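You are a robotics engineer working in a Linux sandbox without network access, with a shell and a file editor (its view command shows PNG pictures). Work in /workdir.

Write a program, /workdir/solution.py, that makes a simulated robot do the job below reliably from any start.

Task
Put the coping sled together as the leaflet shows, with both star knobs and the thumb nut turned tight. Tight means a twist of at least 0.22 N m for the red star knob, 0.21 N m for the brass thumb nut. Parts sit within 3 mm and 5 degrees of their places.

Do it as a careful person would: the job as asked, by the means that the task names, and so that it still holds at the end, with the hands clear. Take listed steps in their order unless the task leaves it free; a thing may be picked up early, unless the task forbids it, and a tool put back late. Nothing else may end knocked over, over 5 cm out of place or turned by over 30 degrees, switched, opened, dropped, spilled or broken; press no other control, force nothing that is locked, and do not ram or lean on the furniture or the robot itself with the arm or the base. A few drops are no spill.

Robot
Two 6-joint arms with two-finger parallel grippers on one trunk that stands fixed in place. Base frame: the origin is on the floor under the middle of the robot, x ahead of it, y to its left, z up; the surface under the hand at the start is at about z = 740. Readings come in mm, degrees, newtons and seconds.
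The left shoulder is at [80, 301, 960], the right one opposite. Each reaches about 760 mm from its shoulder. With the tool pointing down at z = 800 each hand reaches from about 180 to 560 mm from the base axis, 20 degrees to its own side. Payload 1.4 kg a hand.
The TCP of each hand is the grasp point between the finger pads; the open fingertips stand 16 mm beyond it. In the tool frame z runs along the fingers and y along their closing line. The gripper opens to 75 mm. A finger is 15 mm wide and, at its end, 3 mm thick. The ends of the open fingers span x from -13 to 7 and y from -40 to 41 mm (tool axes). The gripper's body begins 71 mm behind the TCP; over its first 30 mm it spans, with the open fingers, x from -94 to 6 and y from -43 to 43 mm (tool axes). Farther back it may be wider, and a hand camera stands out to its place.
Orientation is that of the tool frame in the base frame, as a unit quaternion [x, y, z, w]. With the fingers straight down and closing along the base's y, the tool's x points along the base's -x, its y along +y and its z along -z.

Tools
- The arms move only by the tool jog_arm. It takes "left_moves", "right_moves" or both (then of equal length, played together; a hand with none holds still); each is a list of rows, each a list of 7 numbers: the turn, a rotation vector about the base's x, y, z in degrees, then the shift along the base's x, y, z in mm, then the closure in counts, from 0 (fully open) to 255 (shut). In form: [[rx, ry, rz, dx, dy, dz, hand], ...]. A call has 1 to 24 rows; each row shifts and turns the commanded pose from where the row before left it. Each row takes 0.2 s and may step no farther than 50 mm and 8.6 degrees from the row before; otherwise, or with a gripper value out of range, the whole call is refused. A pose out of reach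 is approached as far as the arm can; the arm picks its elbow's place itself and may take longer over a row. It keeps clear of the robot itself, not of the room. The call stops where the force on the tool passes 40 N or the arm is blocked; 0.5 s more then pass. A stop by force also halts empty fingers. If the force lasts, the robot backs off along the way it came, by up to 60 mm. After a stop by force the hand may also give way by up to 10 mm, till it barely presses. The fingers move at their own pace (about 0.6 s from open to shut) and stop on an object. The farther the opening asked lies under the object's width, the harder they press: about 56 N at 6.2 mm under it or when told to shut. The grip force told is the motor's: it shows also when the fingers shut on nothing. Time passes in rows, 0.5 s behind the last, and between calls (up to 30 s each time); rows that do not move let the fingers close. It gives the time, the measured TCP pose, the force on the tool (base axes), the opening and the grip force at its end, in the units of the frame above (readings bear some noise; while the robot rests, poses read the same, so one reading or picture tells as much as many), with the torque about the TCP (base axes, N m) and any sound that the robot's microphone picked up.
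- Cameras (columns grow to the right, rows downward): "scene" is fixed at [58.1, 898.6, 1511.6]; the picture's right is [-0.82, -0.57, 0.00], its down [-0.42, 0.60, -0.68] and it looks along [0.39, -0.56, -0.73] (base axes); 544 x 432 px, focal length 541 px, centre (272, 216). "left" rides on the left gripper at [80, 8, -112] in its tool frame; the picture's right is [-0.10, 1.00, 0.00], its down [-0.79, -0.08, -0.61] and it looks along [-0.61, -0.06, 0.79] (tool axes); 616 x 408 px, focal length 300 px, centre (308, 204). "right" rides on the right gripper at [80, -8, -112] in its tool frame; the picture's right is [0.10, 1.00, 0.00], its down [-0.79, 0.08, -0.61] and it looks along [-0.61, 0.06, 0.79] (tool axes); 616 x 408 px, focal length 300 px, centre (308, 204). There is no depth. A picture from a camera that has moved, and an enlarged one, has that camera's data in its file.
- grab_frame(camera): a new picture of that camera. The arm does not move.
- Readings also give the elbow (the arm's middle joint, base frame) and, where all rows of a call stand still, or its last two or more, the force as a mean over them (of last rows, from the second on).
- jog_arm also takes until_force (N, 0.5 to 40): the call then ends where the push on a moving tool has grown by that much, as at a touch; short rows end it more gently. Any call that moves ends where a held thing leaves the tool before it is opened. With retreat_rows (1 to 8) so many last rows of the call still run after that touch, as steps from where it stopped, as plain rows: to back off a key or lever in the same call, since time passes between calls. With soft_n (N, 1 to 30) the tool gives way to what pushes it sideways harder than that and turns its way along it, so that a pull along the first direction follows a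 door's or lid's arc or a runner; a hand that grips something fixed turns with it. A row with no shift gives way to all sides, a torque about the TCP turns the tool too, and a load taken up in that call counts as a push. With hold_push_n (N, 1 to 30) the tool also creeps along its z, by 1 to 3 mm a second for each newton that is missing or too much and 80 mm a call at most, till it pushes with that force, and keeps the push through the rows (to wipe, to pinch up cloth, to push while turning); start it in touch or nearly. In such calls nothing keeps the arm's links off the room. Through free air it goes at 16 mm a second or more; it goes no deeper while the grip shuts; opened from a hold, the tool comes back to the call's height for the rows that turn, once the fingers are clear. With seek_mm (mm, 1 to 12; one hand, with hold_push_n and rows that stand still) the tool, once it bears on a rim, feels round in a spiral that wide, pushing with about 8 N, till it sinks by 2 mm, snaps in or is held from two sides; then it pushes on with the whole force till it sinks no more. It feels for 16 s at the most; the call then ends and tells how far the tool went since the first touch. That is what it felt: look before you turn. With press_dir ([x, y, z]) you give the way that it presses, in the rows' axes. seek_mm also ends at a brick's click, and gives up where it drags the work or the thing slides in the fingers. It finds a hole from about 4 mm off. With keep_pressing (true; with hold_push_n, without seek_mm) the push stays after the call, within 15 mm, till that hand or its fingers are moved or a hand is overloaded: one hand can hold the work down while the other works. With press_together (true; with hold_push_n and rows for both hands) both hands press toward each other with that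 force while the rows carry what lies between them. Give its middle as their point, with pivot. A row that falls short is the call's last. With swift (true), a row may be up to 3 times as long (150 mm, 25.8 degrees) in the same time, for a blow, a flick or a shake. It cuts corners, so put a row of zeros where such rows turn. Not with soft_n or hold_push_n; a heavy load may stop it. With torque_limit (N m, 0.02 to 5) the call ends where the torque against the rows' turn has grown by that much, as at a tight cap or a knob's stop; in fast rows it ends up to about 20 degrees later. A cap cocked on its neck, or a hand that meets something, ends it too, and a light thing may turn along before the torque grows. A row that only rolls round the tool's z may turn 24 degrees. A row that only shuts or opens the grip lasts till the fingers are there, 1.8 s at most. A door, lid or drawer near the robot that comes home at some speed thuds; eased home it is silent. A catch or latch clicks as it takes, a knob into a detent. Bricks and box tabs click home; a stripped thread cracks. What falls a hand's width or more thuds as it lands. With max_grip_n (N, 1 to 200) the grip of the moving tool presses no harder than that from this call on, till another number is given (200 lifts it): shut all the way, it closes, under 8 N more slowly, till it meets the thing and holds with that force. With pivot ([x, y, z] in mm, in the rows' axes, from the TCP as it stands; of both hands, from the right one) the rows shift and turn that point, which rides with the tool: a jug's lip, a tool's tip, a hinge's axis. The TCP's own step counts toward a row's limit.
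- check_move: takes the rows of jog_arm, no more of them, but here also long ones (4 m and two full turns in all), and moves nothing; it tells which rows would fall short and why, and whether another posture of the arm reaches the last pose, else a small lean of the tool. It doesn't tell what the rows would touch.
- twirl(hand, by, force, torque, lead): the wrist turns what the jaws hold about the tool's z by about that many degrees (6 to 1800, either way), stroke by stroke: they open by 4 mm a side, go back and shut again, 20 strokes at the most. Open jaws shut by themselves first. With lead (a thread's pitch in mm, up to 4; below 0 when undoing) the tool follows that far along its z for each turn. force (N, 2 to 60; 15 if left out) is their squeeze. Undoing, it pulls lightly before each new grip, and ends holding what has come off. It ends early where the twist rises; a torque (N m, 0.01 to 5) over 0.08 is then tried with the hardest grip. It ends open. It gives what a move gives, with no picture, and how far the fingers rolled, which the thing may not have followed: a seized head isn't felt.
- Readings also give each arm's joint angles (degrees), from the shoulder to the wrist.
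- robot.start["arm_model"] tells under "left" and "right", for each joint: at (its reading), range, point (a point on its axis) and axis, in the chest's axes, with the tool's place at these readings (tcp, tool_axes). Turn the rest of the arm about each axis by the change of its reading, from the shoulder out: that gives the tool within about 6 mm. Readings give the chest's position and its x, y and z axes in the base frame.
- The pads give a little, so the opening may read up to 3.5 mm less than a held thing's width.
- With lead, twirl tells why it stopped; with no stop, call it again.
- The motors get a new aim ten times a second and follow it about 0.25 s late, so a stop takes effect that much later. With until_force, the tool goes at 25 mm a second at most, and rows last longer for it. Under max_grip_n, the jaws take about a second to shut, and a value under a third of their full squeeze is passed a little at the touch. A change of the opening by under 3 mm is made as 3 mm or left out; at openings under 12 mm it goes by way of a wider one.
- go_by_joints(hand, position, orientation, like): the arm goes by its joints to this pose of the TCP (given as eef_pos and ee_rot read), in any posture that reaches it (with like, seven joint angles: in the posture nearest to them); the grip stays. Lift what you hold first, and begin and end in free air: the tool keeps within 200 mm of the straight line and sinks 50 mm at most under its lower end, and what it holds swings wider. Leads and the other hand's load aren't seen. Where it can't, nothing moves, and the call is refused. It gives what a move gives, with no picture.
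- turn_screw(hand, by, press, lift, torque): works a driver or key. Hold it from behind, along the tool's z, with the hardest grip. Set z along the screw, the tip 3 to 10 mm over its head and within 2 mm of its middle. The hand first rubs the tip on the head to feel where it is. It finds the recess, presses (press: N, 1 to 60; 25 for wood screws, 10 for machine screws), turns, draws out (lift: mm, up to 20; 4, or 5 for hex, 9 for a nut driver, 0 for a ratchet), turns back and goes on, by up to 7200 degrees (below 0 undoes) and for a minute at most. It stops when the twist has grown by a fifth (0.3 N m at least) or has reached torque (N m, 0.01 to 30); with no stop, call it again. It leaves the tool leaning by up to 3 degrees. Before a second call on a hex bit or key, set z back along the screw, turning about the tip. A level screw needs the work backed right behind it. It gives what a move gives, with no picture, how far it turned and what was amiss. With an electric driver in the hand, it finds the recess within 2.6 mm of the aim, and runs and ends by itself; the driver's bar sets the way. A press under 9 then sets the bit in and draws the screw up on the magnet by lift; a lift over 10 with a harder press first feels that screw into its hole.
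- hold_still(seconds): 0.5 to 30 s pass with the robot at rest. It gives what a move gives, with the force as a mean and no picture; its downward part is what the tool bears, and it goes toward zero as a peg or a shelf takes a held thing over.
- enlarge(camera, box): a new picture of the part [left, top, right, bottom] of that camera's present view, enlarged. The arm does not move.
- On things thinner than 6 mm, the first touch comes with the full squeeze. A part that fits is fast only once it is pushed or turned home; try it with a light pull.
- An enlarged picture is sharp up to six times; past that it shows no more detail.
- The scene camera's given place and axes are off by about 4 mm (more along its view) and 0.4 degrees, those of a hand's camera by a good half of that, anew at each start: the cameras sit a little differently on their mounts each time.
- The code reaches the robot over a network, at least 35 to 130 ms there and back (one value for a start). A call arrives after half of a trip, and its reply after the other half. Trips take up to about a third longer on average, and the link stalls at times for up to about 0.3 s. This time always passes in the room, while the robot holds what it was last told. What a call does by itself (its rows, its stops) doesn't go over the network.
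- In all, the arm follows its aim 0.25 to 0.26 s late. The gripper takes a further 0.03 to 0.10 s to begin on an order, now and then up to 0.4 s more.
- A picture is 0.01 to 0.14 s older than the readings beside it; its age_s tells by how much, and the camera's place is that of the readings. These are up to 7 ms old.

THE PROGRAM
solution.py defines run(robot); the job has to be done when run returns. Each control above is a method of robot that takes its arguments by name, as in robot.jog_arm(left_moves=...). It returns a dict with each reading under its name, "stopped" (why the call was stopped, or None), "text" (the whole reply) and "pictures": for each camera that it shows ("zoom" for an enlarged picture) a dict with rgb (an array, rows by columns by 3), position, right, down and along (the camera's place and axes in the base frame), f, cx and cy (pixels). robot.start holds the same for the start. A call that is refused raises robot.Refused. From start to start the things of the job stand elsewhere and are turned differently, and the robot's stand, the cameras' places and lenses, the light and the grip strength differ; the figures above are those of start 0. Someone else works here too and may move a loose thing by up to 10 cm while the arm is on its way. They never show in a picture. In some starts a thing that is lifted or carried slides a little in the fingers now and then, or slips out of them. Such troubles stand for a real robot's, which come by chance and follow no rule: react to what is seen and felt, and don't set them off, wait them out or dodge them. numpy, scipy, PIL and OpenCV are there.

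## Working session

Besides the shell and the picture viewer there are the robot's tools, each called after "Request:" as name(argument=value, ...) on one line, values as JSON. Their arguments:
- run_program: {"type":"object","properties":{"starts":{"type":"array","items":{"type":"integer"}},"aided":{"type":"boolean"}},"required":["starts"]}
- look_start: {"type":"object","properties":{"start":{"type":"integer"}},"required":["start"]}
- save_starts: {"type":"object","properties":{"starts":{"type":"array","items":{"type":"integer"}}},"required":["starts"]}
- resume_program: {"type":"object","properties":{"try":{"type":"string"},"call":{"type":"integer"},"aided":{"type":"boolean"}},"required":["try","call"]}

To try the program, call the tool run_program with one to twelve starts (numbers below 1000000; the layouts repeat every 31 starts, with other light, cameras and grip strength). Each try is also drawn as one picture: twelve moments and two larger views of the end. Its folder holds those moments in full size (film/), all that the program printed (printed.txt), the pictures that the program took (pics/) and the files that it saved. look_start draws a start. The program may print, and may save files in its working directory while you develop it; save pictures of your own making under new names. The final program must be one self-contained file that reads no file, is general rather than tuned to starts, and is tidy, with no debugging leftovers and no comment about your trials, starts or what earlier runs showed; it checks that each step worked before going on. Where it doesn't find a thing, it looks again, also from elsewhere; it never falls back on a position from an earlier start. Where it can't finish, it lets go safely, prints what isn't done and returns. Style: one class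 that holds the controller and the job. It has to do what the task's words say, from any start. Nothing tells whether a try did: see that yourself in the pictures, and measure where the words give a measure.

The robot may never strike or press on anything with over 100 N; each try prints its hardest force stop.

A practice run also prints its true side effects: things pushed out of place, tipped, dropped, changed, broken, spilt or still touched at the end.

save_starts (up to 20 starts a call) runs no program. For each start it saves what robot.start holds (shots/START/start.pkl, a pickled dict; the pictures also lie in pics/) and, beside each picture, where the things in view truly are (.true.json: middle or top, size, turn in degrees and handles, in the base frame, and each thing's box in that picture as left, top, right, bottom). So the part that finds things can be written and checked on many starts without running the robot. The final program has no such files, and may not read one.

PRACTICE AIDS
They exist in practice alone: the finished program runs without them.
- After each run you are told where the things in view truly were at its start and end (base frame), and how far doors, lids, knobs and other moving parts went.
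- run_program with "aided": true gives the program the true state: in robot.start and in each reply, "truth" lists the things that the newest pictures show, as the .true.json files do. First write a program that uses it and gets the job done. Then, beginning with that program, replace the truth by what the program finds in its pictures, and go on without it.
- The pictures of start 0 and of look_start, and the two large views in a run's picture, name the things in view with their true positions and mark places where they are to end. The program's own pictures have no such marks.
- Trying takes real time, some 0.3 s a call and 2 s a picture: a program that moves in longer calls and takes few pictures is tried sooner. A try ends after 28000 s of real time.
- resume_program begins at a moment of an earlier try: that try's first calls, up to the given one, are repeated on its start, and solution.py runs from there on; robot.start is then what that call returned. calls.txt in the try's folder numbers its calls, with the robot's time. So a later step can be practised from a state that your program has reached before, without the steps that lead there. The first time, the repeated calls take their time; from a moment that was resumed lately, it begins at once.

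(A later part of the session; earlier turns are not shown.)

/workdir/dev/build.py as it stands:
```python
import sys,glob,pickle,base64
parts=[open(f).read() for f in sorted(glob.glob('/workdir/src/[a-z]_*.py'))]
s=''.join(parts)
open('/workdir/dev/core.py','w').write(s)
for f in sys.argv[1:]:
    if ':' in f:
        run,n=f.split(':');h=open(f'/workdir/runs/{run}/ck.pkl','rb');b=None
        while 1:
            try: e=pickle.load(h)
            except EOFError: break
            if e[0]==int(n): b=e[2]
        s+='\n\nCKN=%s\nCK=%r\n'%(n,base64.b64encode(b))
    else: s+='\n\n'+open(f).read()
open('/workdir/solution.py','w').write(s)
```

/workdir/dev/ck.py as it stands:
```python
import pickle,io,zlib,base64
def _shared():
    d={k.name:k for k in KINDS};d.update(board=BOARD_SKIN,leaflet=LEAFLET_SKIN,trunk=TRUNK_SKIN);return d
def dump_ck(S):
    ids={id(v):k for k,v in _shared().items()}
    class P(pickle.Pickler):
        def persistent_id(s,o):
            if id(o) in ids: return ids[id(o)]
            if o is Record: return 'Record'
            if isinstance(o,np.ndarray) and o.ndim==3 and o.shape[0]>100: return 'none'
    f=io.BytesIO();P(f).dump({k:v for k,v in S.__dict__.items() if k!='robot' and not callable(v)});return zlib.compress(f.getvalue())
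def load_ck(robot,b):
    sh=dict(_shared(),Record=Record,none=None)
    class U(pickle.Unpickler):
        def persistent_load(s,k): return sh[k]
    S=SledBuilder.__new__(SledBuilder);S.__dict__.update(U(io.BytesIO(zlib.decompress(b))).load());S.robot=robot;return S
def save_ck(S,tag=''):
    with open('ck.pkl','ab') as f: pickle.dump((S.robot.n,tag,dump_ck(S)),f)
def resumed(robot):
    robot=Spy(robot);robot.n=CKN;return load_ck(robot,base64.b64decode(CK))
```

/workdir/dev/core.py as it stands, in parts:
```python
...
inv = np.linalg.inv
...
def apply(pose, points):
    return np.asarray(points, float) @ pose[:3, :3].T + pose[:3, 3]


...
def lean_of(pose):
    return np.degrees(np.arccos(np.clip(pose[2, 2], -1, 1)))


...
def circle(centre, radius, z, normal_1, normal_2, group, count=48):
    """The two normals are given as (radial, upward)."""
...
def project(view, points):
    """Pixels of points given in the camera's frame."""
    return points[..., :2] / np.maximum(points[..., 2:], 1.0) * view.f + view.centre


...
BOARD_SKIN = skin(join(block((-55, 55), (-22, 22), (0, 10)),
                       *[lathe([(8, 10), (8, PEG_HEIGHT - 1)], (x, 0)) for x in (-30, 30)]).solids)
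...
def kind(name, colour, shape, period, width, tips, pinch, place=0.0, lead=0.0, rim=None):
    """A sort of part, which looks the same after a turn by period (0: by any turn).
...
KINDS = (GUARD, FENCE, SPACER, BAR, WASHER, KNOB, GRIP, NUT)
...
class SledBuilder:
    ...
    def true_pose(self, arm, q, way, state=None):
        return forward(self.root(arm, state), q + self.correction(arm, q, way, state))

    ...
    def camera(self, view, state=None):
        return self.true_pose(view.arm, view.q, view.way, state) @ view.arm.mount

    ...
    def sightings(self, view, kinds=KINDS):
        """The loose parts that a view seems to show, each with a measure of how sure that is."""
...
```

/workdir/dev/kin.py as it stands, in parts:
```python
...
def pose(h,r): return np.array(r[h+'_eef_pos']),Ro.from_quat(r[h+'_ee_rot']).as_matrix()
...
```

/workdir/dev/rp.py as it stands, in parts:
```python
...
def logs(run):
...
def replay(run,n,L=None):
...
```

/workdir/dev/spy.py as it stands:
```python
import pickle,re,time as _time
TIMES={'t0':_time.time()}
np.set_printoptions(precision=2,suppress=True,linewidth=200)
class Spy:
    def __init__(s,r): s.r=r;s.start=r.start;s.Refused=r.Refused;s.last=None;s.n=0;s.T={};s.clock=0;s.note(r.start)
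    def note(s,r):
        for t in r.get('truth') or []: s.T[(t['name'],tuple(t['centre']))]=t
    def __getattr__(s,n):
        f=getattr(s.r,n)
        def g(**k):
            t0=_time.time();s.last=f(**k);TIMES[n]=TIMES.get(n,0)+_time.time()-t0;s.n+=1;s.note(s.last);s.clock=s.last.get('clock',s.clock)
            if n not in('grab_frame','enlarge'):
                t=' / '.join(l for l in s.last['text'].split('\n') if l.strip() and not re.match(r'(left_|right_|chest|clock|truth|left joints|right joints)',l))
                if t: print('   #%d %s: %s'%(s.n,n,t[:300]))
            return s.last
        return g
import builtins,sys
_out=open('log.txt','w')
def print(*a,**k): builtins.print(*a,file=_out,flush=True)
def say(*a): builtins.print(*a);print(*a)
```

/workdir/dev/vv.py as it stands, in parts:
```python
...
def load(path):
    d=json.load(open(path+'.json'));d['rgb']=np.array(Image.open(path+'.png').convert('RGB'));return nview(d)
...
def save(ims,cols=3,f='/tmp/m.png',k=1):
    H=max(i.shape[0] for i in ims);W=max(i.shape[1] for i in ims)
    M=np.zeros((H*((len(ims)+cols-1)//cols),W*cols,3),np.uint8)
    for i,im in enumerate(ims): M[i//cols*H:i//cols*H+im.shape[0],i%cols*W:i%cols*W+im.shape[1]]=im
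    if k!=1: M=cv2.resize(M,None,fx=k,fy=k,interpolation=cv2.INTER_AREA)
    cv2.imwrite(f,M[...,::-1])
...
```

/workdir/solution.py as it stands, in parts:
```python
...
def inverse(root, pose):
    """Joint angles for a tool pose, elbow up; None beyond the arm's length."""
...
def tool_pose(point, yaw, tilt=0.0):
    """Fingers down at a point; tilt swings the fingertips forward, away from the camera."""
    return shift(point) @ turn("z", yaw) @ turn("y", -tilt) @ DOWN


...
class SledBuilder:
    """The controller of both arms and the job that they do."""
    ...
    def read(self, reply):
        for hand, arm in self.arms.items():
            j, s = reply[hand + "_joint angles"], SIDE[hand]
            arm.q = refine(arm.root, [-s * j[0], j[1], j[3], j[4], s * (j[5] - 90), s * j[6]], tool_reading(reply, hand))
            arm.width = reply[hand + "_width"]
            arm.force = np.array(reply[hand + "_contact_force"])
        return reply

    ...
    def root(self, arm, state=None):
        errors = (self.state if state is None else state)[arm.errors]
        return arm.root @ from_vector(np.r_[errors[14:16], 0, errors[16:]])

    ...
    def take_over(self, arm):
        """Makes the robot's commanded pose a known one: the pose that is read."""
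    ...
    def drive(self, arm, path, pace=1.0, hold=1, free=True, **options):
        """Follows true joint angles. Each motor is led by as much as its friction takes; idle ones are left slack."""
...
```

Request:
run_program(starts=[2,9,13,0])

```text
start 2: the program ran to its end; ended at 105 s after 69 calls; force stops 0; side effects: none; picture: runs/039_start2/film.png
truly, at the start (base frame, mm): green sled base middle [582.0, 43.0, 787.0], turned -79.0 degrees; cherry fence block middle [668.0, 374.0, 749.0], turned -47.0 degrees; black spacer middle [419.0, -274.0, 747.0], turned -130.0 degrees; thick steel washer middle [450.0, -156.0, 759.0], turned -89.0 degrees; cherry fence block middle [379.0, 93.0, 749.0], turned 166.0 degrees; black spacer middle [446.0, -43.0, 747.0], turned 153.0 degrees; thick steel washer middle [451.0, -216.0, 759.0], turned -89.0 degrees; blue clamp bar middle [500.0, 464.0, 745.0], turned -134.0 degrees; walnut grip middle [518.0, -156.0, 775.0], turned -171.0 degrees; orange chip guard middle [482.0, 274.0, 761.0], turned -15.0 degrees; red star knob middle [676.0, -292.0, 752.0], turned -139.0 degrees; red star knob middle [379.0, -165.0, 752.0], turned 162.0 degrees; brass thumb nut middle [634.0, -140.0, 748.0], turned -100.0 degrees; peg board middle [450.0, -186.0, 751.0], turned -89.0 degrees
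truly, at the end (base frame, mm): green sled base middle [506.0, 181.0, 787.0], turned -81.0 degrees; cherry fence block middle [668.0, 374.0, 749.0], turned -47.0 degrees; black spacer middle [419.0, -274.0, 747.0], turned -130.0 degrees; thick steel washer middle [450.0, -156.0, 759.0], turned -89.0 degrees; cherry fence block middle [379.0, 93.0, 749.0], turned 166.0 degrees; black spacer middle [446.0, -43.0, 747.0], turned 153.0 degrees; thick steel washer middle [451.0, -216.0, 759.0], turned -89.0 degrees; blue clamp bar middle [500.0, 464.0, 745.0], turned -134.0 degrees; walnut grip middle [518.0, -156.0, 775.0], turned -171.0 degrees; orange chip guard middle [533.0, 416.0, 761.0], turned 44.0 degrees; red star knob middle [676.0, -292.0, 752.0], turned -139.0 degrees; red star knob middle [379.0, -165.0, 752.0], turned 162.0 degrees; brass thumb nut middle [634.0, -140.0, 748.0], turned -100.0 degrees; peg board middle [450.0, -186.0, 751.0], turned -89.0 degrees; leaflet middle [794.0, 34.0, 873.0], turned -90.0 degrees
{'t0': 190, 'go_by_joints': 4, 'jog_arm': 103, 'grab_frame': 28, 'enlarge': 16} cpu 28

start 9: the program ran to its end; ended at 207 s after 133 calls; force stops 0; side effects: none; picture: runs/039_start9/film.png
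truly, at the start (base frame, mm): green sled base middle [552.0, 105.0, 787.0], turned -84.0 degrees; cherry fence block middle [540.0, 328.0, 749.0], turned 59.0 degrees; black spacer middle [483.0, -260.0, 747.0], turned -96.0 degrees; thick steel washer middle [503.0, -92.0, 759.0], turned -55.0 degrees; cherry fence block middle [432.0, -5.0, 749.0], turned 179.0 degrees; black spacer middle [397.0, -130.0, 747.0], turned -47.0 degrees; thick steel washer middle [538.0, -141.0, 759.0], turned -55.0 degrees; blue clamp bar middle [503.0, 498.0, 745.0], turned 58.0 degrees; walnut grip middle [777.0, -162.0, 775.0], turned -140.0 degrees; orange chip guard middle [412.0, 213.0, 761.0], turned -107.0 degrees; red star knob middle [371.0, -42.0, 752.0], turned -79.0 degrees; red star knob middle [713.0, -235.0, 752.0], turned 77.0 degrees; brass thumb nut middle [427.0, -234.0, 748.0], turned -132.0 degrees
truly, at the end (base frame, mm): green sled base middle [476.0, 162.0, 787.0], turned -86.0 degrees; cherry fence block middle [540.0, 328.0, 749.0], turned 59.0 degrees; black spacer middle [483.0, -260.0, 747.0], turned -96.0 degrees; thick steel washer middle [491.0, -99.0, 759.0], turned -43.0 degrees; cherry fence block middle [448.0, -376.0, 749.0], turned 90.0 degrees; black spacer middle [397.0, -130.0, 747.0], turned -47.0 degrees; thick steel washer middle [533.0, -143.0, 759.0], turned -46.0 degrees; blue clamp bar middle [503.0, 498.0, 745.0], turned 58.0 degrees; walnut grip middle [528.0, -296.0, 775.0], turned -174.0 degrees; orange chip guard middle [404.0, 499.0, 761.0], turned 90.0 degrees; red star knob middle [371.0, -42.0, 752.0], turned -79.0 degrees; red star knob middle [448.0, -39.0, 752.0], turned 54.0 degrees; brass thumb nut middle [427.0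, -234.0, 748.0], turned -132.0 degrees; peg board middle [511.0, -121.0, 751.0], turned -46.0 degrees
{'t0': 342, 'go_by_joints': 3, 'jog_arm': 195, 'grab_frame': 40, 'enlarge': 41} cpu 50

start 13: the program ran to its end; ended at 106 s after 69 calls; force stops 0; side effects: none; picture: runs/039_start13/film.png
truly, at the start (base frame, mm): green sled base middle [508.0, 41.0, 787.0], turned -88.0 degrees; cherry fence block middle [545.0, 237.0, 749.0], turned -80.0 degrees; black spacer middle [622.0, 87.0, 747.0], turned 161.0 degrees; thick steel washer middle [508.0, -207.0, 759.0], turned -95.0 degrees; cherry fence block middle [708.0, 370.0, 749.0], turned 148.0 degrees; thick steel washer middle [503.0, -267.0, 759.0], turned -95.0 degrees; blue clamp bar middle [474.0, 439.0, 745.0], turned -46.0 degrees; walnut grip middle [470.0, -140.0, 775.0], turned 169.0 degrees; orange chip guard middle [390.0, 233.0, 761.0], turned -84.0 degrees; red star knob middle [617.0, -247.0, 752.0], turned 167.0 degrees; red star knob middle [648.0, -328.0, 752.0], turned 111.0 degrees; brass thumb nut middle [601.0, -178.0, 748.0], turned 175.0 degrees; peg board middle [505.0, -237.0, 751.0], turned -95.0 degrees
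truly, at the end (base frame, mm): green sled base middle [476.0, 60.0, 787.0], turned -89.0 degrees; cherry fence block middle [545.0, 237.0, 749.0], turned -80.0 degrees; black spacer middle [622.0, 87.0, 747.0], turned 161.0 degrees; thick steel washer middle [508.0, -207.0, 759.0], turned -95.0 degrees; cherry fence block middle [708.0, 370.0, 749.0], turned 148.0 degrees; black spacer middle [438.0, -311.0, 747.0], turned 93.0 degrees; thick steel washer middle [503.0, -267.0, 759.0], turned -95.0 degrees; blue clamp bar middle [474.0, 439.0, 745.0], turned -46.0 degrees; walnut grip middle [470.0, -140.0, 775.0], turned 169.0 degrees; orange chip guard middle [510.0, 295.0, 761.0], turned -1.0 degrees; red star knob middle [617.0, -247.0, 752.0], turned 167.0 degrees; red star knob middle [648.0, -328.0, 752.0], turned 111.0 degrees; brass thumb nut middle [601.0, -178.0, 748.0], turned 175.0 degrees; leaflet middle [790.0, 29.0, 873.0], turned -90.0 degrees; peg board middle [505.0, -237.0, 751.0], turned -95.0 degrees
no way fence block
{'t0': 195, 'go_by_joints': 4, 'jog_arm': 103, 'grab_frame': 29, 'enlarge': 16} cpu 29

start 0: the program ran to its end; ended at 85 s after 53 calls; force stops 0; side effects: none; picture: runs/039_start0/film.png
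truly, at the start (base frame, mm): green sled base middle [435.0, 268.0, 787.0], turned -92.0 degrees; cherry fence block middle [485.0, 508.0, 749.0], turned -10.0 degrees; black spacer middle [454.0, -141.0, 747.0], turned 162.0 degrees; thick steel washer middle [412.0, 23.0, 759.0], turned -86.0 degrees; cherry fence block middle [351.0, 458.0, 749.0], turned -98.0 degrees; black spacer middle [376.0, 94.0, 747.0], turned 131.0 degrees; thick steel washer middle [417.0, -37.0, 759.0], turned -86.0 degrees; blue clamp bar middle [371.0, 634.0, 745.0], turned -143.0 degrees; walnut grip middle [292.0, 158.0, 775.0], turned 109.0 degrees; orange chip guard middle [623.0, 531.0, 761.0], turned -170.0 degrees; red star knob middle [317.0, 285.0, 752.0], turned -7.0 degrees; red star knob middle [490.0, 84.0, 752.0], turned 45.0 degrees; leaflet middle [665.0, 239.0, 873.0], turned -88.0 degrees; peg board middle [414.0, -7.0, 751.0], turned -86.0 degrees
truly, at the end (base frame, mm): green sled base middle [435.0, 268.0, 787.0], turned -92.0 degrees; cherry fence block middle [485.0, 508.0, 749.0], turned -10.0 degrees; thick steel washer middle [412.0, 23.0, 759.0], turned -86.0 degrees; cherry fence block middle [351.0, 458.0, 749.0], turned -98.0 degrees; black spacer middle [376.0, 94.0, 747.0], turned 131.0 degrees; thick steel washer middle [417.0, -37.0, 759.0], turned -86.0 degrees; blue clamp bar middle [371.0, 634.0, 745.0], turned -143.0 degrees; walnut grip middle [292.0, 158.0, 775.0], turned 109.0 degrees; orange chip guard middle [623.0, 531.0, 761.0], turned -170.0 degrees; red star knob middle [317.0, 285.0, 752.0], turned -7.0 degrees; red star knob middle [490.0, 84.0, 752.0], turned 45.0 degrees; brass thumb nut middle [516.0, -236.0, 748.0],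 turned -15.0 degrees; peg board middle [414.0, -7.0, 751.0], turned -86.0 degrees
{'t0': 163, 'go_by_joints': 1, 'jog_arm': 80, 'grab_frame': 27, 'enlarge': 14} cpu 25
```

```bash
cd /workdir; python3 dev/sm.py 039 | cut -c1-260; grep -A1 choose runs/039_start9/log.txt | cut -c1-120
```

```text
== 039_start0 <36 look_round True [437. 270. 268.] > <36 plan_slide [0. 0. 0.] 0 parts>
36 41s nut r t50 c26.6 relay | H44:0.78/0.72 [4.0, -3.2, 0.7] H46:0.67/0.52 [-0.1, -0.1, 0.0] {{'t0': 163, 'go_by_joints': 1, 'jog_arm': 80, 'grab_frame': 27, 'enlarge': 14} cpu 25}
== 039_start13 <36 look_round True [513.  44. 272.] > <36 plan_slide [  0. -40.  20.] 1 parts>
36 44s guard l t15 c7.8 relay | <57 plan_slide [  0. -40.  20.] 0 parts> <69 search_base True [479.7  63.1 -88.8]> <69 slide_base True [479.7  63.1 -88.8] wanted [473.  64.] -88> <69 plan_slide [0. 0. 0.] 0 parts> {no way fence block} {{'t0': 195, 'go_by_joint
== 039_start2 <36 look_round True [587.  46. 281.] > <36 plan_slide [  0. -80. 140.] 1 parts>
36 44s guard l t15 c9.2 relay | <57 plan_slide [  0. -80. 140.] 0 parts> <69 search_base True [509.  182.7 -80.3]> <69 slide_base True [509.  182.7 -80.3] wanted [507. 186.] -79> <69 plan_slide [0. 0. 0.] 0 parts> {{'t0': 190, 'go_by_joints': 4, 'jog_arm': 103
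== 039_start9 <36 look_round True [559. 105. 276.] > <36 plan_slide [ -0. -80.  60.] 2 parts>
36 42s block r t15 c8.2 relay | <56 plan_slide [ -0. -80.  60.] 1 parts>
56 80s guard l t15 c9.4 relay | L60:0.17/0.01 [7.3, -9.1, 0.2] <62 search chip guard [427. 134. 741.]> take62:F <62 plan_slide [ -0. -80.  60.] 1 parts>
62 96s guard l t15 c8.9 relay | <83 plan_slide [ -0. -80.  60.] 0 parts> <95 search_base True [482.  160.9 -85.3]> <95 slide_base True [482.  160.9 -85.3] wanted [479. 165.] -84> <95 plan_slide [0. 0. 0.] 0 parts>
95 148s knob r t45 c22.6 relay | take99:F
99 162s knob r t45k-12 c23.8 relay | L104:0.47/0.26 [-2.1, 2.7, -0.1] H107:0.89/0.94 [-2.5, 1.9, -1.9]
116 182s grip r t70 c43.1 relay | L119:0.77/0.62 [-7.5, -2.5, 3.4] H124:0.99/1.00 [0.5, 2.3, 1.9] L133:0.89/0.59 [-2.2, 0.2, 0.5] {{'t0': 342, 'go_by_joints': 3, 'jog_arm': 195, 'grab_frame': 40, 'enlarge': 41} cpu 50}
[36 42s] choose block r t15 c8.2 relay
True [ [438.  -6. 741.] 90 h 0 to [ 450. -380.  740.] 0
--
[56 80s] choose guard l t15 c9.4 relay
True [ [416. 216. 740.] -107 h 0 to [410. 500. 740.] 90
--
[62 96s] choose guard l t15 c8.9 relay
True [ [427. 134. 741.] -107 h 0 to [410. 500. 740.] 90
--
[95 148s] choose knob r t45 c22.6 relay
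True [ [ 727. -245.  737.] 61 h 306 to [450. -40. 740.] 36
--
[99 162s] choose knob r t45k-12 c23.8 relay
True [ [ 718. -243.  741.] 60 h 306 to [450. -40. 740.] 36
--
[116 182s] choose grip r t70 c43.1 relay
True [ [ 785. -161.  741.] 3 h 0 to [ 530. -300.  740.] -30
```

View /workdir/runs/039_start9/film.png

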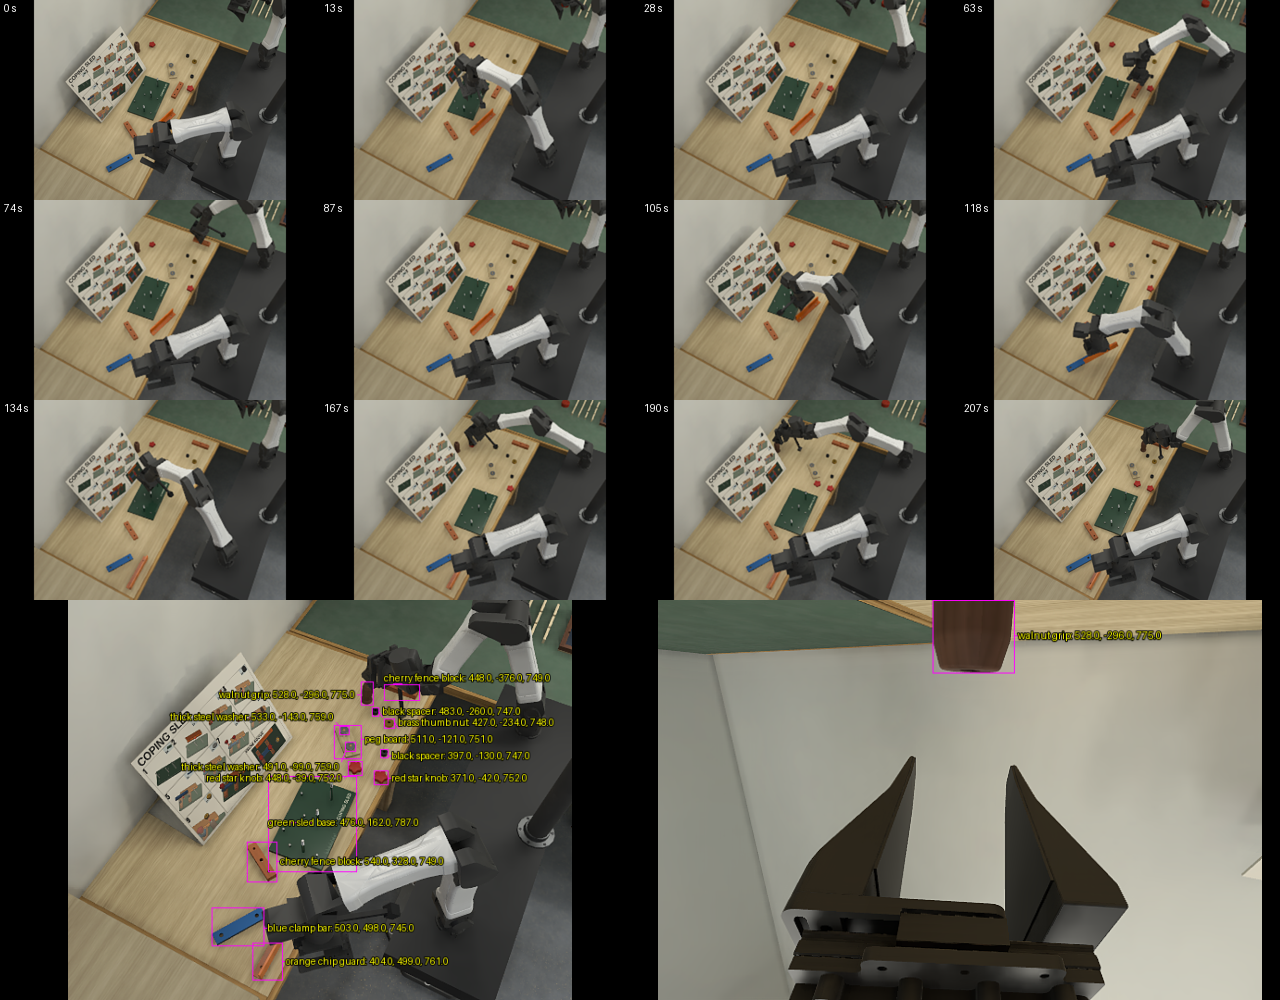

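```bash
cd /workdir; cat > dev/when.py <<'E'
from rp import *
import sys
run=sys.argv[1];K=[k for k in KINDS if sys.argv[2] in k.name];L=logs(run)
for n,e in L.items():
    if e['pic']['f']<400 and e['base'] and e['file'] and (len(sys.argv)<4 or int(sys.argv[3])<=n<=int(sys.argv[4])):
        S,v=replay(run,n,L);s=S.sightings(v,K)
        if s: print(n,e['h'][0],[(*x.pose[:2,3].round(),round(x.sure,2)) for x in s].__repr__().replace('np.float64',''))
E
dev/py dev/when.py 039_start9 washer; grep -v "^True\|measure_" runs/039_start9/log.txt | tail -12 | cut -c1-150
```

```text
[75 112s] take True
[83 126s] plan_slide [ -0. -80.  60.] 0 parts
[95 148s] search_base True [482.  160.9 -85.3]
[95 148s] slide_base True [482.  160.9 -85.3] wanted [479. 165.] -84
[95 148s] plan_slide [0. 0. 0.] 0 parts
[95 148s] choose knob r t45 c22.6 relay
[99 162s] take False
[99 162s] choose knob r t45k-12 c23.8 relay
[109 173s] take True
[116 182s] choose grip r t70 c43.1 relay
[126 198s] take True
{'t0': 342, 'go_by_joints': 3, 'jog_arm': 195, 'grab_frame': 40, 'enlarge': 41} cpu 50
```

```bash
cd /workdir; cat > /tmp/a.py <<'E'
from rp import *
L=logs('039_start9');print([(n,round(e['pic']['f']),bool(e['file'])) for n,e in L.items()][10:30])
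E
dev/py /tmp/a.py; head -5 runs/039_start9/calls.txt; ls runs/039_start9/pics | head -8;  ls runs/039_start9/pics | wc -l
```

```text
[(26, 300, True), (28, 300, True), (30, 300, True), (32, 300, True), (34, 300, True), (36, 300, True), (38, 300, True), (39, 679, True), (41, 555, True), (44, 546, True), (46, 546, True), (47, 1009, True), (48, 1310, True), (49, 1492, True), (51, 546, True), (56, 548, True), (59, 300, True), (60, 497, True), (62, 300, True), (64, 300, True)]
1 0.8 s go_by_joints
2 1.6 s go_by_joints
3 2.3 s jog_arm
4 4.5 s jog_arm
5 6.5 s jog_arm
000_left.json
000_left.png
000_right.json
000_right.png
000_scene.json
000_scene.png
007_left.json
007_left.png
122
```

```bash
cd /workdir; cat > /tmp/a.py <<'E'
from rp import *
L=logs('039_start9');ims=[]
for n,e in L.items():
    if e['pic']['f']<400 and n>30:
        S,v=replay('039_start9',n,L);s=S.sightings(v);print(n,e['h'][0],[(x.kind.name[-4:],*map(int,x.pose[:2,3])) for x in s])
        if e['h']=='right' or n>90:
            im=v.raw.astype(np.uint8).copy()
            for u in project(v,apply(inv(S.camera(v))@S.fixtures['board'][0],BOARD_SKIN[BOARD_SKIN[:,2]>15])): cv2.circle(im,tuple(u.astype(int)),1,(255,0,255),-1)
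            cv2.putText(im,str(n),(5,20),0,.7,(255,0,0),2);ims.append(im)
save(ims,3,k=.7)
E
dev/py /tmp/a.py
```

```text
Traceback (most recent call last):
  File "/tmp/a.py", line 5, in <module>
    S,v=replay('039_start9',n,L);s=S.sightings(v);print(n,e['h'][0],[(x.kind.name[-4:],*map(int,x.pose[:2,3])) for x in s])
                                   ~~~~~~~~~~~^^^
  File "<string>", line 1251, in sightings
  File "<string>", line 1240, in inside_table
TypeError: 'NoneType' object is not subscriptable
```

View /tmp/m.png

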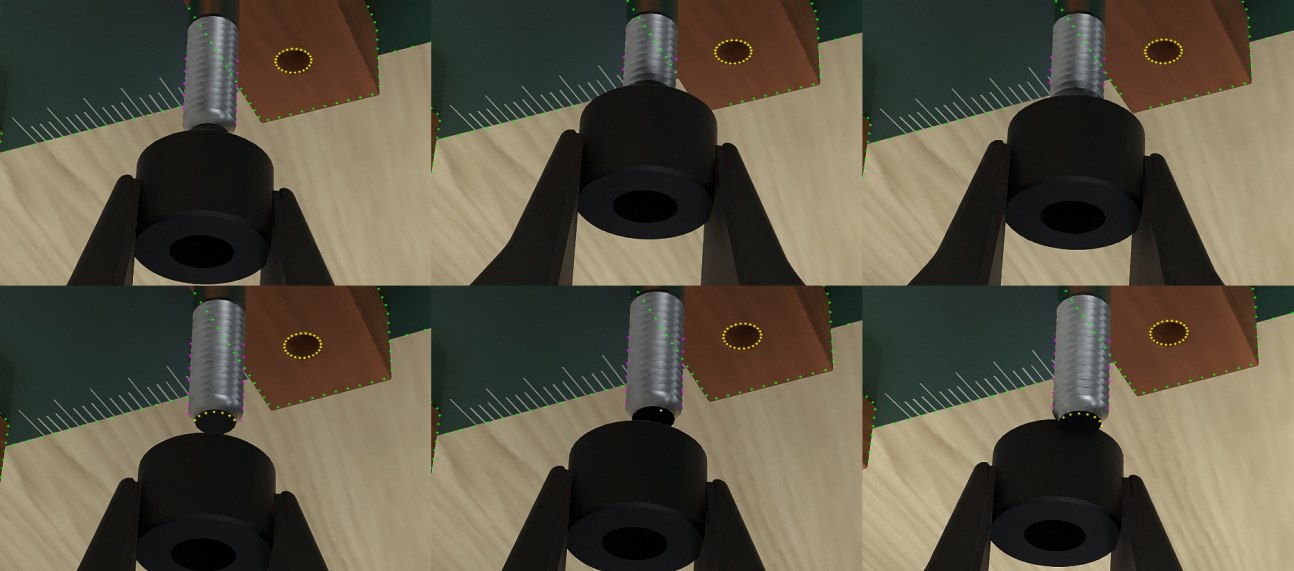

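```bash
cd /workdir; sed -i 's/n>30:/n>36:/' /tmp/a.py; dev/py /tmp/a.py
```

```text
38 r [('uard', 415, 216), ('lock', 438, -6), ('knob', 376, -42)]
59 l [('knob', 725, -238)]
62 l [('uard', 426, 133), ('lock', 547, 328), ('acer', 406, -132), ('acer', 493, -263), ('knob', 379, -47), (' nut', 436, -235)]
64 l [('lock', 435, 159), ('knob', 376, -51), ('knob', 727, -245)]
70 l []
72 l []
78 l [('uard', 406, 449), (' bar', 511, 503)]
85 l [('knob', 727, -238), ('grip', 789, -161)]
87 l [('knob', 727, -244)]
95 l [('lock', 547, 327), ('lock', 457, -384), ('acer', 406, -135), ('knob', 378, -49), ('knob', 729, -246), (' nut', 436, -238)]
98 r []
101 r [('knob', 773, -237), ('grip', 841, -145)]
118 r []
```

View /tmp/m.png

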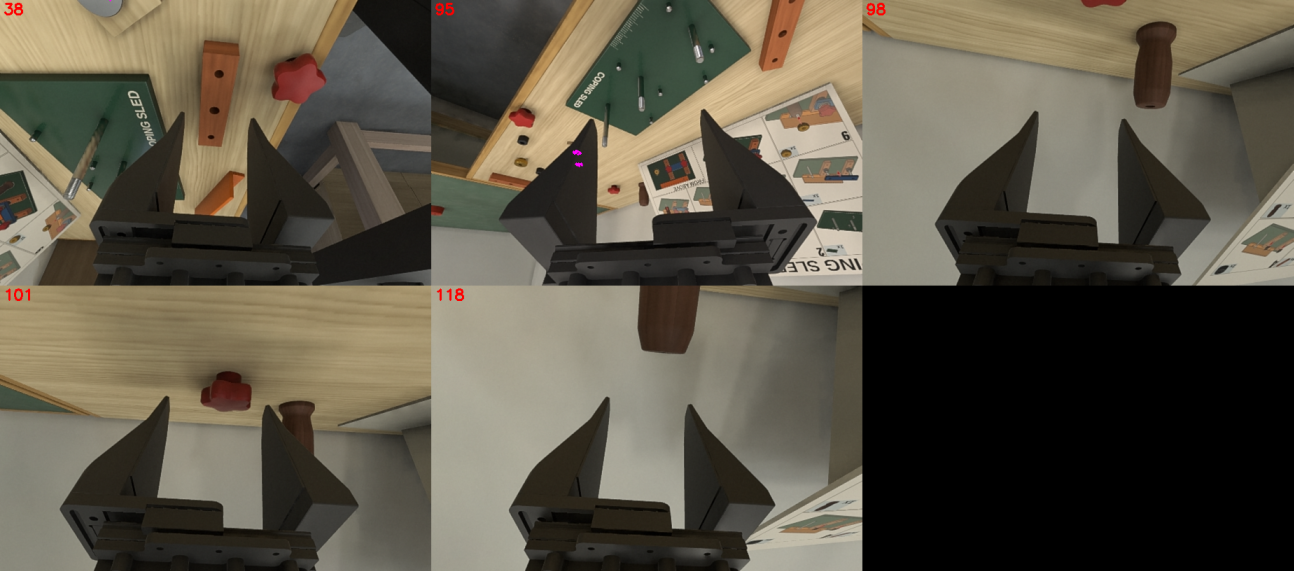

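```bash
cd /workdir; ls runs/039_start9/pics/*.png | xargs -n1 basename | tr '\n' ' ' | sed 's/.png//g'; echo; grep -E "grab|enlarge" runs/039_start9/calls.txt | awk '{printf "%s%s ",$1,substr($4,1,1)}'; echo; cat runs/039_start9/pics/007_left.json | head -c 600
```

```text
000_left 000_right 000_scene 007_left 008_zoom 010_left 012_left 015_left 017_left 019_left 022_left 026_right 027_zoom 030_right 032_right 034_right 037_right 039_right 042_right 045_right 046_zoom 048_zoom 052_zoom 054_zoom 055_zoom 056_zoom 057_zoom 060_zoom 066_zoom 071_left 072_zoom 074_left 077_left 078_zoom 080_zoom 084_zoom 086_zoom 087_zoom 088_zoom 089_zoom 093_zoom 099_zoom 102_left 104_left 113_left 117_right 118_zoom 120_right 121_zoom 124_zoom 127_zoom 129_zoom 132_zoom 137_zoom 140_right 141_zoom 143_zoom 146_zoom 148_zoom 151_zoom 156_zoom 
6g 7e 9g 11g 13g 15g 17g 19g 23g 24e 26g 28g 30g 32g 34g 36g 38g 39e 41e 44e 46e 47e 48e 49e 51e 56e 59g 60e 62g 64g 65e 67e 70e 72e 73e 74e 75e 78e 83e 85g 87g 95g 98g 99e 101g 102e 104e 107e 109e 111e 116e 118g 119e 121e 124e 126e 128e 133e 
{"position": [250.7, 416.5, 1101.3], "right": [-0.4061, 0.9138, 0.0092], "down": [0.7392, 0.3226, 0.5912], "along": [0.5373, 0.2469, -0.8065], "f": 299.8, "cx": 308.0, "cy": 204.0, "age_s": 0.022}
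```

```bash
cd /workdir; cat > /tmp/a.py <<'E'
from rp import *
np.set_printoptions(precision=1,suppress=True,linewidth=200)
L=logs('039_start9')
for n in (98,99,101,102,104,107,109,111,116,118,119,121,124):
    S,v=replay('039_start9',n,L);T=S.true_pose(v.arm,v.q,v.way);j=json.load(open(L[n]['file'][:-3]+'json'))
    print(n,T[:3,3],'tilt %.0f'%(180-lean_of(T)),v.q,v.pose[:3,3],j['position'])
E
dev/py /tmp/a.py; sed -n '95,118p' runs/039_start9/calls.txt | tr '\n' ';'; grep -n "^\[\(9[5-9]\|10.\|11.\|12.\) " runs/039_start9/log.txt | cut -c1-120
```

```text
98 [ 726.5 -243.9  825.6] tilt 47 [ 4.9 80.  21.2 33.9  3.   2.6] [ 595.3 -264.2  838.9] [595.3, -264.2, 838.9]
99 [ 728.3 -243.9  827.8] tilt 47 [ 4.9 80.1 20.9 33.6  3.   2.6] [ 597.  -264.2  839.9] [597.0, -264.2, 839.9]
101 [ 705.7 -245.   797.8] tilt 44 [  6.9  73.8  38.1  26.8  -8.5 -10.2] [ 572.6 -231.3  819.2] [572.6, -231.3, 819.2]
102 [ 703.9 -245.4  794.3] tilt 43 [  6.9  73.9  38.5  26.8  -8.6 -10.2] [ 571.  -231.5  816.9] [571.0, -231.5, 816.9]
104 [ 713.9 -241.5  786.4] tilt 45 [  7.3  76.6  36.3  24.2  -9.3 -10.8] [ 580.1 -226.4  802.8] [580.1, -226.4, 802.8]
107 [ 713.5 -240.8  774.2] tilt 45 [  7.3  78.   36.   23.4  -8.7 -10.4] [ 579.6 -226.4  791.4] [579.6, -226.4, 791.4]
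109 [ 718.8 -239.8  825.7] tilt 46 [  7.2  77.8  24.6  34.4  -8.9 -10.5] [ 585.2 -226.7  842.7] [585.2, -226.7, 842.7]
111 [435.9 -45.8 787.3] tilt 44 [ 44.3  43.4  96.   26.9 -41.3 -67.1] [312.   11.7 809.4] [312.0, 11.7, 809.4]
116 [448.5 -40.5 816.6] tilt 45 [ 43.3  41.2  92.2  30.9 -41.4 -66.7] [326.9  15.7 837.8] [326.9, 15.7, 837.8]
118 [ 778.3 -167.7  855.6] tilt 70 [12.3 78.5 34.2 -1.  -8.4 -4.3] [ 649.2 -178.2  811.6] [649.2, -178.2, 811.6]
119 [ 778.8 -167.7  856.3] tilt 70 [12.2 78.6 34.  -1.1 -8.4 -4.2] [ 649.8 -178.2  811.9] [649.8, -178.2, 811.9]
121 [ 773.7 -162.9  836.2] tilt 72 [13.  77.3 42.4 -9.9 -8.1 -4.2] [ 645.1 -170.6  789.7] [645.1, -170.6, 789.7]
124 [ 774.5 -165.7  811.9] tilt 70 [12.2 81.3 38.6 -8.4 -7.2 -4. ] [ 645.  -178.7  767.7] [645.0, -178.7, 767.7]
95 147.8 s grab_frame;96 158.1 s jog_arm;97 162.3 s jog_arm;98 162.3 s grab_frame;99 163.0 s enlarge;100 166.3 s jog_arm;101 166.3 s grab_frame;102 166.7 s enlarge;103 168.3 s jog_arm;104 168.4 s enlarge;105 170.1 s jog_arm;106 171.3 s jog_arm;107 171.4 s enlarge;108 173.1 s jog_arm;109 173.2 s enlarge;110 176.4 s jog_arm;111 176.5 s enlarge;112 178.1 s jog_arm;113 179.6 s jog_arm;114 180.4 s jog_arm;115 182.0 s jog_arm;116 182.1 s enlarge;117 190.4 s jog_arm;118 190.4 s grab_frame;29:[95 148s] search_base True [482.  160.9 -85.3]
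30:[95 148s] slide_base True [482.  160.9 -85.3] wanted [479. 165.] -84
31:[95 148s] plan_slide [0. 0. 0.] 0 parts
32:[95 148s] choose knob r t45 c22.6 relay
34:[99 162s] measure_loose sh 0.95/0.92 n 71 d [ 0.3  0.4 -1.6  0.   6.8  1.3]
35:[99 162s] take False
36:[99 162s] choose knob r t45k-12 c23.8 relay
38:[102 166s] measure_loose sh 0.98/0.94 n 92 d [-0.2  0.4 -0.1  1.4  1.5  6. ]
39:[104 168s] measure_loose sh 0.47/0.26 n 45 d [-0.2  0.1  0.4 -2.1  2.7 -0.1]
40:[107 171s] measure_held True w 37.4 sh 0.89/0.94 n 80 d [-0.5  0.7 11.1 -2.5  1.9 -1.9]
41:[109 173s] measure_held True w 37.4 sh 0.88/0.93 n 79 d [ 0.1  0.   0.1 -0.1  0.2  0. ]
42:[109 173s] take True
43:[111 176s] measure_held True w 37.4 sh 0.88/0.94 n 79 d [ 0.  -0.  -0.1 -0.1  0.1  0. ]
44:[116 182s] measure_loose sh 0.98/0.96 n 92 d [-0.2  0.4  0.5 -0.4  1.5  1.6]
45:[116 182s] choose grip r t70 c43.1 relay
47:[119 190s] measure_loose sh 0.77/0.62 n 53 d [-0.4  0.5 -3.  -7.5 -2.5  3.4]
48:[121 193s] measure_loose sh 0.98/0.97 n 84 d [-0.6 -0.1 -0.  -5.8 -5.5  0.3]
49:[124 196s] measure_held True w 30.0 sh 0.99/1.00 n 127 d [-1.3  0.4 -0.1  0.5  2.3  1.9]
50:[126 198s] measure_held True w 30.0 sh 0.98/0.99 n 126 d [ 0.   0.2  0.  -0.1  0.   0. ]
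51:[126 198s] take True
52:[128 201s] measure_held True w 30.0 sh 0.97/0.98 n 124 d [ 0.1 -0.2 -0.1  0.3  0.2  0.1]
```

```bash
cd /workdir; cat > dev/t24.py <<'E'
def run(robot):
    S=SledBuilder(Spy(robot));D=[]
    for arm in S.arms.values(): S.take_over(arm)
    a=S.arms['right']
    for r,t,z in ((270,0,170),(380,15,150),(500,15,150),(580,30,150),(660,50,150),(700,65,160),(560,25,150),(420,45,150)):
        q0=inverse(S.root(a),tool_pose((60+r*np.cos(.5),-300-r*np.sin(.5),740+z),-28.6,t));S.drive(a,[q0])
        for d in ((3,3,3,4,4,4),(-3,-3,-3,-4,-4,-4),(3,-3.5,3,-4,4,-4),(-3,2,-3,4,-4,4)):
            d=np.array(d,float);b=a.q.copy();S.drive(a,[q0+d],.4,hold=2);D.append((b,a.q.copy(),a.command.copy(),r,t))
    pickle.dump(D,open('fr.pkl','wb'))
E
python3 dev/build.py dev/spy.py dev/ck.py dev/trace.py dev/t24.py && python3 -c "exec(open('solution.py').read())" && echo built
```

```text
built
```

Request:
run_program(starts=[2,9,5,7])

```text
start 2: the program ran to its end; ended at 103 s after 42 calls; force stops 0; side effects: none; picture: runs/040_start2/film.png
truly, at the start (base frame, mm): green sled base middle [582.0, 43.0, 787.0], turned -79.0 degrees; cherry fence block middle [668.0, 374.0, 749.0], turned -47.0 degrees; black spacer middle [419.0, -274.0, 747.0], turned -130.0 degrees; thick steel washer middle [450.0, -156.0, 759.0], turned -89.0 degrees; cherry fence block middle [379.0, 93.0, 749.0], turned 166.0 degrees; black spacer middle [446.0, -43.0, 747.0], turned 153.0 degrees; thick steel washer middle [451.0, -216.0, 759.0], turned -89.0 degrees; blue clamp bar middle [500.0, 464.0, 745.0], turned -134.0 degrees; walnut grip middle [518.0, -156.0, 775.0], turned -171.0 degrees; orange chip guard middle [482.0, 274.0,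 761.0], turned -15.0 degrees; red star knob middle [676.0, -292.0, 752.0], turned -139.0 degrees; red star knob middle [379.0, -165.0, 752.0], turned 162.0 degrees; brass thumb nut middle [634.0, -140.0, 748.0], turned -100.0 degrees; peg board middle [450.0, -186.0, 751.0], turned -89.0 degrees
truly, at the end (base frame, mm): green sled base middle [582.0, 43.0, 787.0], turned -79.0 degrees; cherry fence block middle [668.0, 374.0, 749.0], turned -47.0 degrees; black spacer middle [419.0, -274.0, 747.0], turned -130.0 degrees; thick steel washer middle [450.0, -156.0, 759.0], turned -89.0 degrees; cherry fence block middle [379.0, 93.0, 749.0], turned 166.0 degrees; black spacer middle [446.0, -43.0, 747.0], turned 153.0 degrees; thick steel washer middle [451.0, -216.0, 759.0], turned -89.0 degrees; blue clamp bar middle [500.0, 464.0, 745.0], turned -134.0 degrees; walnut grip middle [518.0, -156.0, 775.0], turned -171.0 degrees; orange chip guard middle [482.0, 274.0, 761.0], turned -15.0 degrees; red star knob middle [676.0, -292.0, 752.0], turned -139.0 degrees; red star knob middle [379.0, -165.0, 752.0], turned 162.0 degrees; brass thumb nut middle [634.0, -140.0, 748.0], turned -100.0 degrees; peg board middle [450.0, -186.0, 751.0], turned -89.0 degrees; red rosette middle [315.0, -910.0, 753.0], turned 180.0 degrees; notched maple strip middle [245.0, -930.0, 749.0], turned -90.0 degrees

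start 9: the program ran to its end; ended at 103 s after 42 calls; force stops 0; side effects: none; picture: runs/040_start9/film.png
truly, at the start (base frame, mm): green sled base middle [552.0, 105.0, 787.0], turned -84.0 degrees; cherry fence block middle [540.0, 328.0, 749.0], turned 59.0 degrees; black spacer middle [483.0, -260.0, 747.0], turned -96.0 degrees; thick steel washer middle [503.0, -92.0, 759.0], turned -55.0 degrees; cherry fence block middle [432.0, -5.0, 749.0], turned 179.0 degrees; black spacer middle [397.0, -130.0, 747.0], turned -47.0 degrees; thick steel washer middle [538.0, -141.0, 759.0], turned -55.0 degrees; blue clamp bar middle [503.0, 498.0, 745.0], turned 58.0 degrees; walnut grip middle [777.0, -162.0, 775.0], turned -140.0 degrees; orange chip guard middle [412.0, 213.0, 761.0], turned -107.0 degrees; red star knob middle [371.0, -42.0, 752.0], turned -79.0 degrees; red star knob middle [713.0, -235.0, 752.0], turned 77.0 degrees; brass thumb nut middle [427.0, -234.0, 748.0], turned -132.0 degrees
truly, at the end (base frame, mm): green sled base middle [552.0, 105.0, 787.0], turned -84.0 degrees; cherry fence block middle [540.0, 328.0, 749.0], turned 59.0 degrees; black spacer middle [483.0, -260.0, 747.0], turned -96.0 degrees; thick steel washer middle [503.0, -92.0, 759.0], turned -55.0 degrees; cherry fence block middle [432.0, -5.0, 749.0], turned 179.0 degrees; black spacer middle [397.0, -130.0, 747.0], turned -47.0 degrees; thick steel washer middle [538.0, -141.0, 759.0], turned -55.0 degrees; blue clamp bar middle [503.0, 498.0, 745.0], turned 58.0 degrees; walnut grip middle [777.0, -162.0, 775.0], turned -140.0 degrees; orange chip guard middle [412.0, 213.0, 761.0], turned -107.0 degrees; red star knob middle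 [371.0, -42.0, 752.0], turned -79.0 degrees; red star knob middle [713.0, -235.0, 752.0], turned 77.0 degrees; brass thumb nut middle [427.0, -234.0, 748.0], turned -132.0 degrees; red rosette middle [315.0, -860.0, 753.0], turned 180.0 degrees; notched maple strip middle [245.0, -880.0, 749.0], turned -90.0 degrees; notched maple strip middle [200.0, -880.0, 749.0], turned -90.0 degrees

start 5: the program ran to its end; ended at 103 s after 42 calls; force stops 0; side effects: none; picture: runs/040_start5/film.png
truly, at the start (base frame, mm): green sled base middle [386.0, 147.0, 787.0], turned -172.0 degrees; cherry fence block middle [455.0, 338.0, 749.0], turned 37.0 degrees; black spacer middle [447.0, -207.0, 747.0], turned -23.0 degrees; thick steel washer middle [282.0, -3.0, 759.0], turned -89.0 degrees; cherry fence block middle [291.0, 276.0, 749.0], turned -97.0 degrees; black spacer middle [368.0, -74.0, 747.0], turned -124.0 degrees; thick steel washer middle [282.0, -63.0, 759.0], turned -89.0 degrees; blue clamp bar middle [393.0, 487.0, 745.0], turned -60.0 degrees; walnut grip middle [250.0, -276.0, 775.0], turned -80.0 degrees; orange chip guard middle [268.0, 454.0, 761.0], turned -95.0 degrees; red star knob middle [420.0, -64.0, 752.0], turned -91.0 degrees; red star knob middle [436.0, -362.0, 752.0], turned -172.0 degrees; brass thumb nut middle [519.0, -230.0, 748.0], turned 179.0 degrees; peg board middle [282.0, -33.0, 751.0], turned -89.0 degrees; leaflet middle [644.0, 84.0, 873.0], turned -90.0 degrees
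truly, at the end (base frame, mm): green sled base middle [386.0, 147.0, 787.0], turned -172.0 degrees; cherry fence block middle [455.0, 338.0, 749.0], turned 37.0 degrees; black spacer middle [447.0, -207.0, 747.0], turned -23.0 degrees; thick steel washer middle [282.0, -3.0, 759.0], turned -89.0 degrees; cherry fence block middle [291.0, 276.0, 749.0], turned -97.0 degrees; black spacer middle [368.0, -74.0, 747.0], turned -124.0 degrees; thick steel washer middle [282.0, -63.0, 759.0], turned -89.0 degrees; blue clamp bar middle [393.0, 487.0, 745.0], turned -60.0 degrees; walnut grip middle [250.0, -276.0, 775.0], turned -80.0 degrees; orange chip guard middle [268.0, 454.0, 761.0], turned -95.0 degrees; red star knob middle [420.0, -64.0, 752.0], turned -91.0 degrees; red star knob middle [436.0, -362.0, 752.0], turned -172.0 degrees; brass thumb nut middle [519.0, -230.0, 748.0], turned 179.0 degrees; peg board middle [282.0, -33.0, 751.0], turned -89.0 degrees; leaflet middle [644.0, 84.0, 873.0], turned -90.0 degrees

start 7: the program ran to its end; ended at 105 s after 43 calls; force stops 0; side effects: none; picture: runs/040_start7/film.png
truly, at the start (base frame, mm): green sled base middle [457.0, 202.0, 787.0], turned -93.0 degrees; cherry fence block middle [315.0, 394.0, 749.0], turned 84.0 degrees; black spacer middle [299.0, 244.0, 747.0], turned 174.0 degrees; thick steel washer middle [474.0, -5.0, 759.0], turned -107.0 degrees; cherry fence block middle [454.0, 531.0, 749.0], turned 165.0 degrees; black spacer middle [307.0, -12.0, 747.0], turned -17.0 degrees; thick steel washer middle [456.0, -62.0, 759.0], turned -107.0 degrees; blue clamp bar middle [334.0, 571.0, 745.0], turned -142.0 degrees; walnut grip middle [307.0, 120.0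, 775.0], turned 116.0 degrees; orange chip guard middle [482.0, 400.0, 761.0], turned 170.0 degrees; red star knob middle [621.0, -160.0, 752.0], turned -45.0 degrees; red star knob middle [583.0, -65.0, 752.0], turned -53.0 degrees; brass thumb nut middle [412.0, -178.0, 748.0], turned 166.0 degrees; peg board middle [465.0, -33.0, 751.0], turned -107.0 degrees; red rosette middle [215.0, -710.0, 753.0], turned 180.0 degrees; leaflet middle [688.0, 200.0, 873.0], turned -88.0 degrees
truly, at the end (base frame, mm): green sled base middle [457.0, 202.0, 787.0], turned -93.0 degrees; cherry fence block middle [315.0, 394.0, 749.0], turned 84.0 degrees; black spacer middle [299.0, 244.0, 747.0], turned 174.0 degrees; thick steel washer middle [474.0, -5.0, 759.0], turned -107.0 degrees; cherry fence block middle [454.0, 531.0, 749.0], turned 165.0 degrees; black spacer middle [307.0, -12.0, 747.0], turned -17.0 degrees; thick steel washer middle [456.0, -62.0, 759.0], turned -107.0 degrees; blue clamp bar middle [334.0, 571.0, 745.0], turned -142.0 degrees; walnut grip middle [307.0, 120.0, 775.0], turned 116.0 degrees; orange chip guard middle [482.0, 400.0, 761.0], turned 170.0 degrees; red star knob middle [621.0, -160.0, 752.0], turned -45.0 degrees; red star knob middle [583.0, -65.0, 752.0], turned -53.0 degrees; brass thumb nut middle [412.0, -178.0, 748.0], turned 166.0 degrees; peg board middle [465.0, -33.0, 751.0], turned -107.0 degrees; leaflet middle [688.0, 200.0, 873.0], turned -88.0 degrees
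```

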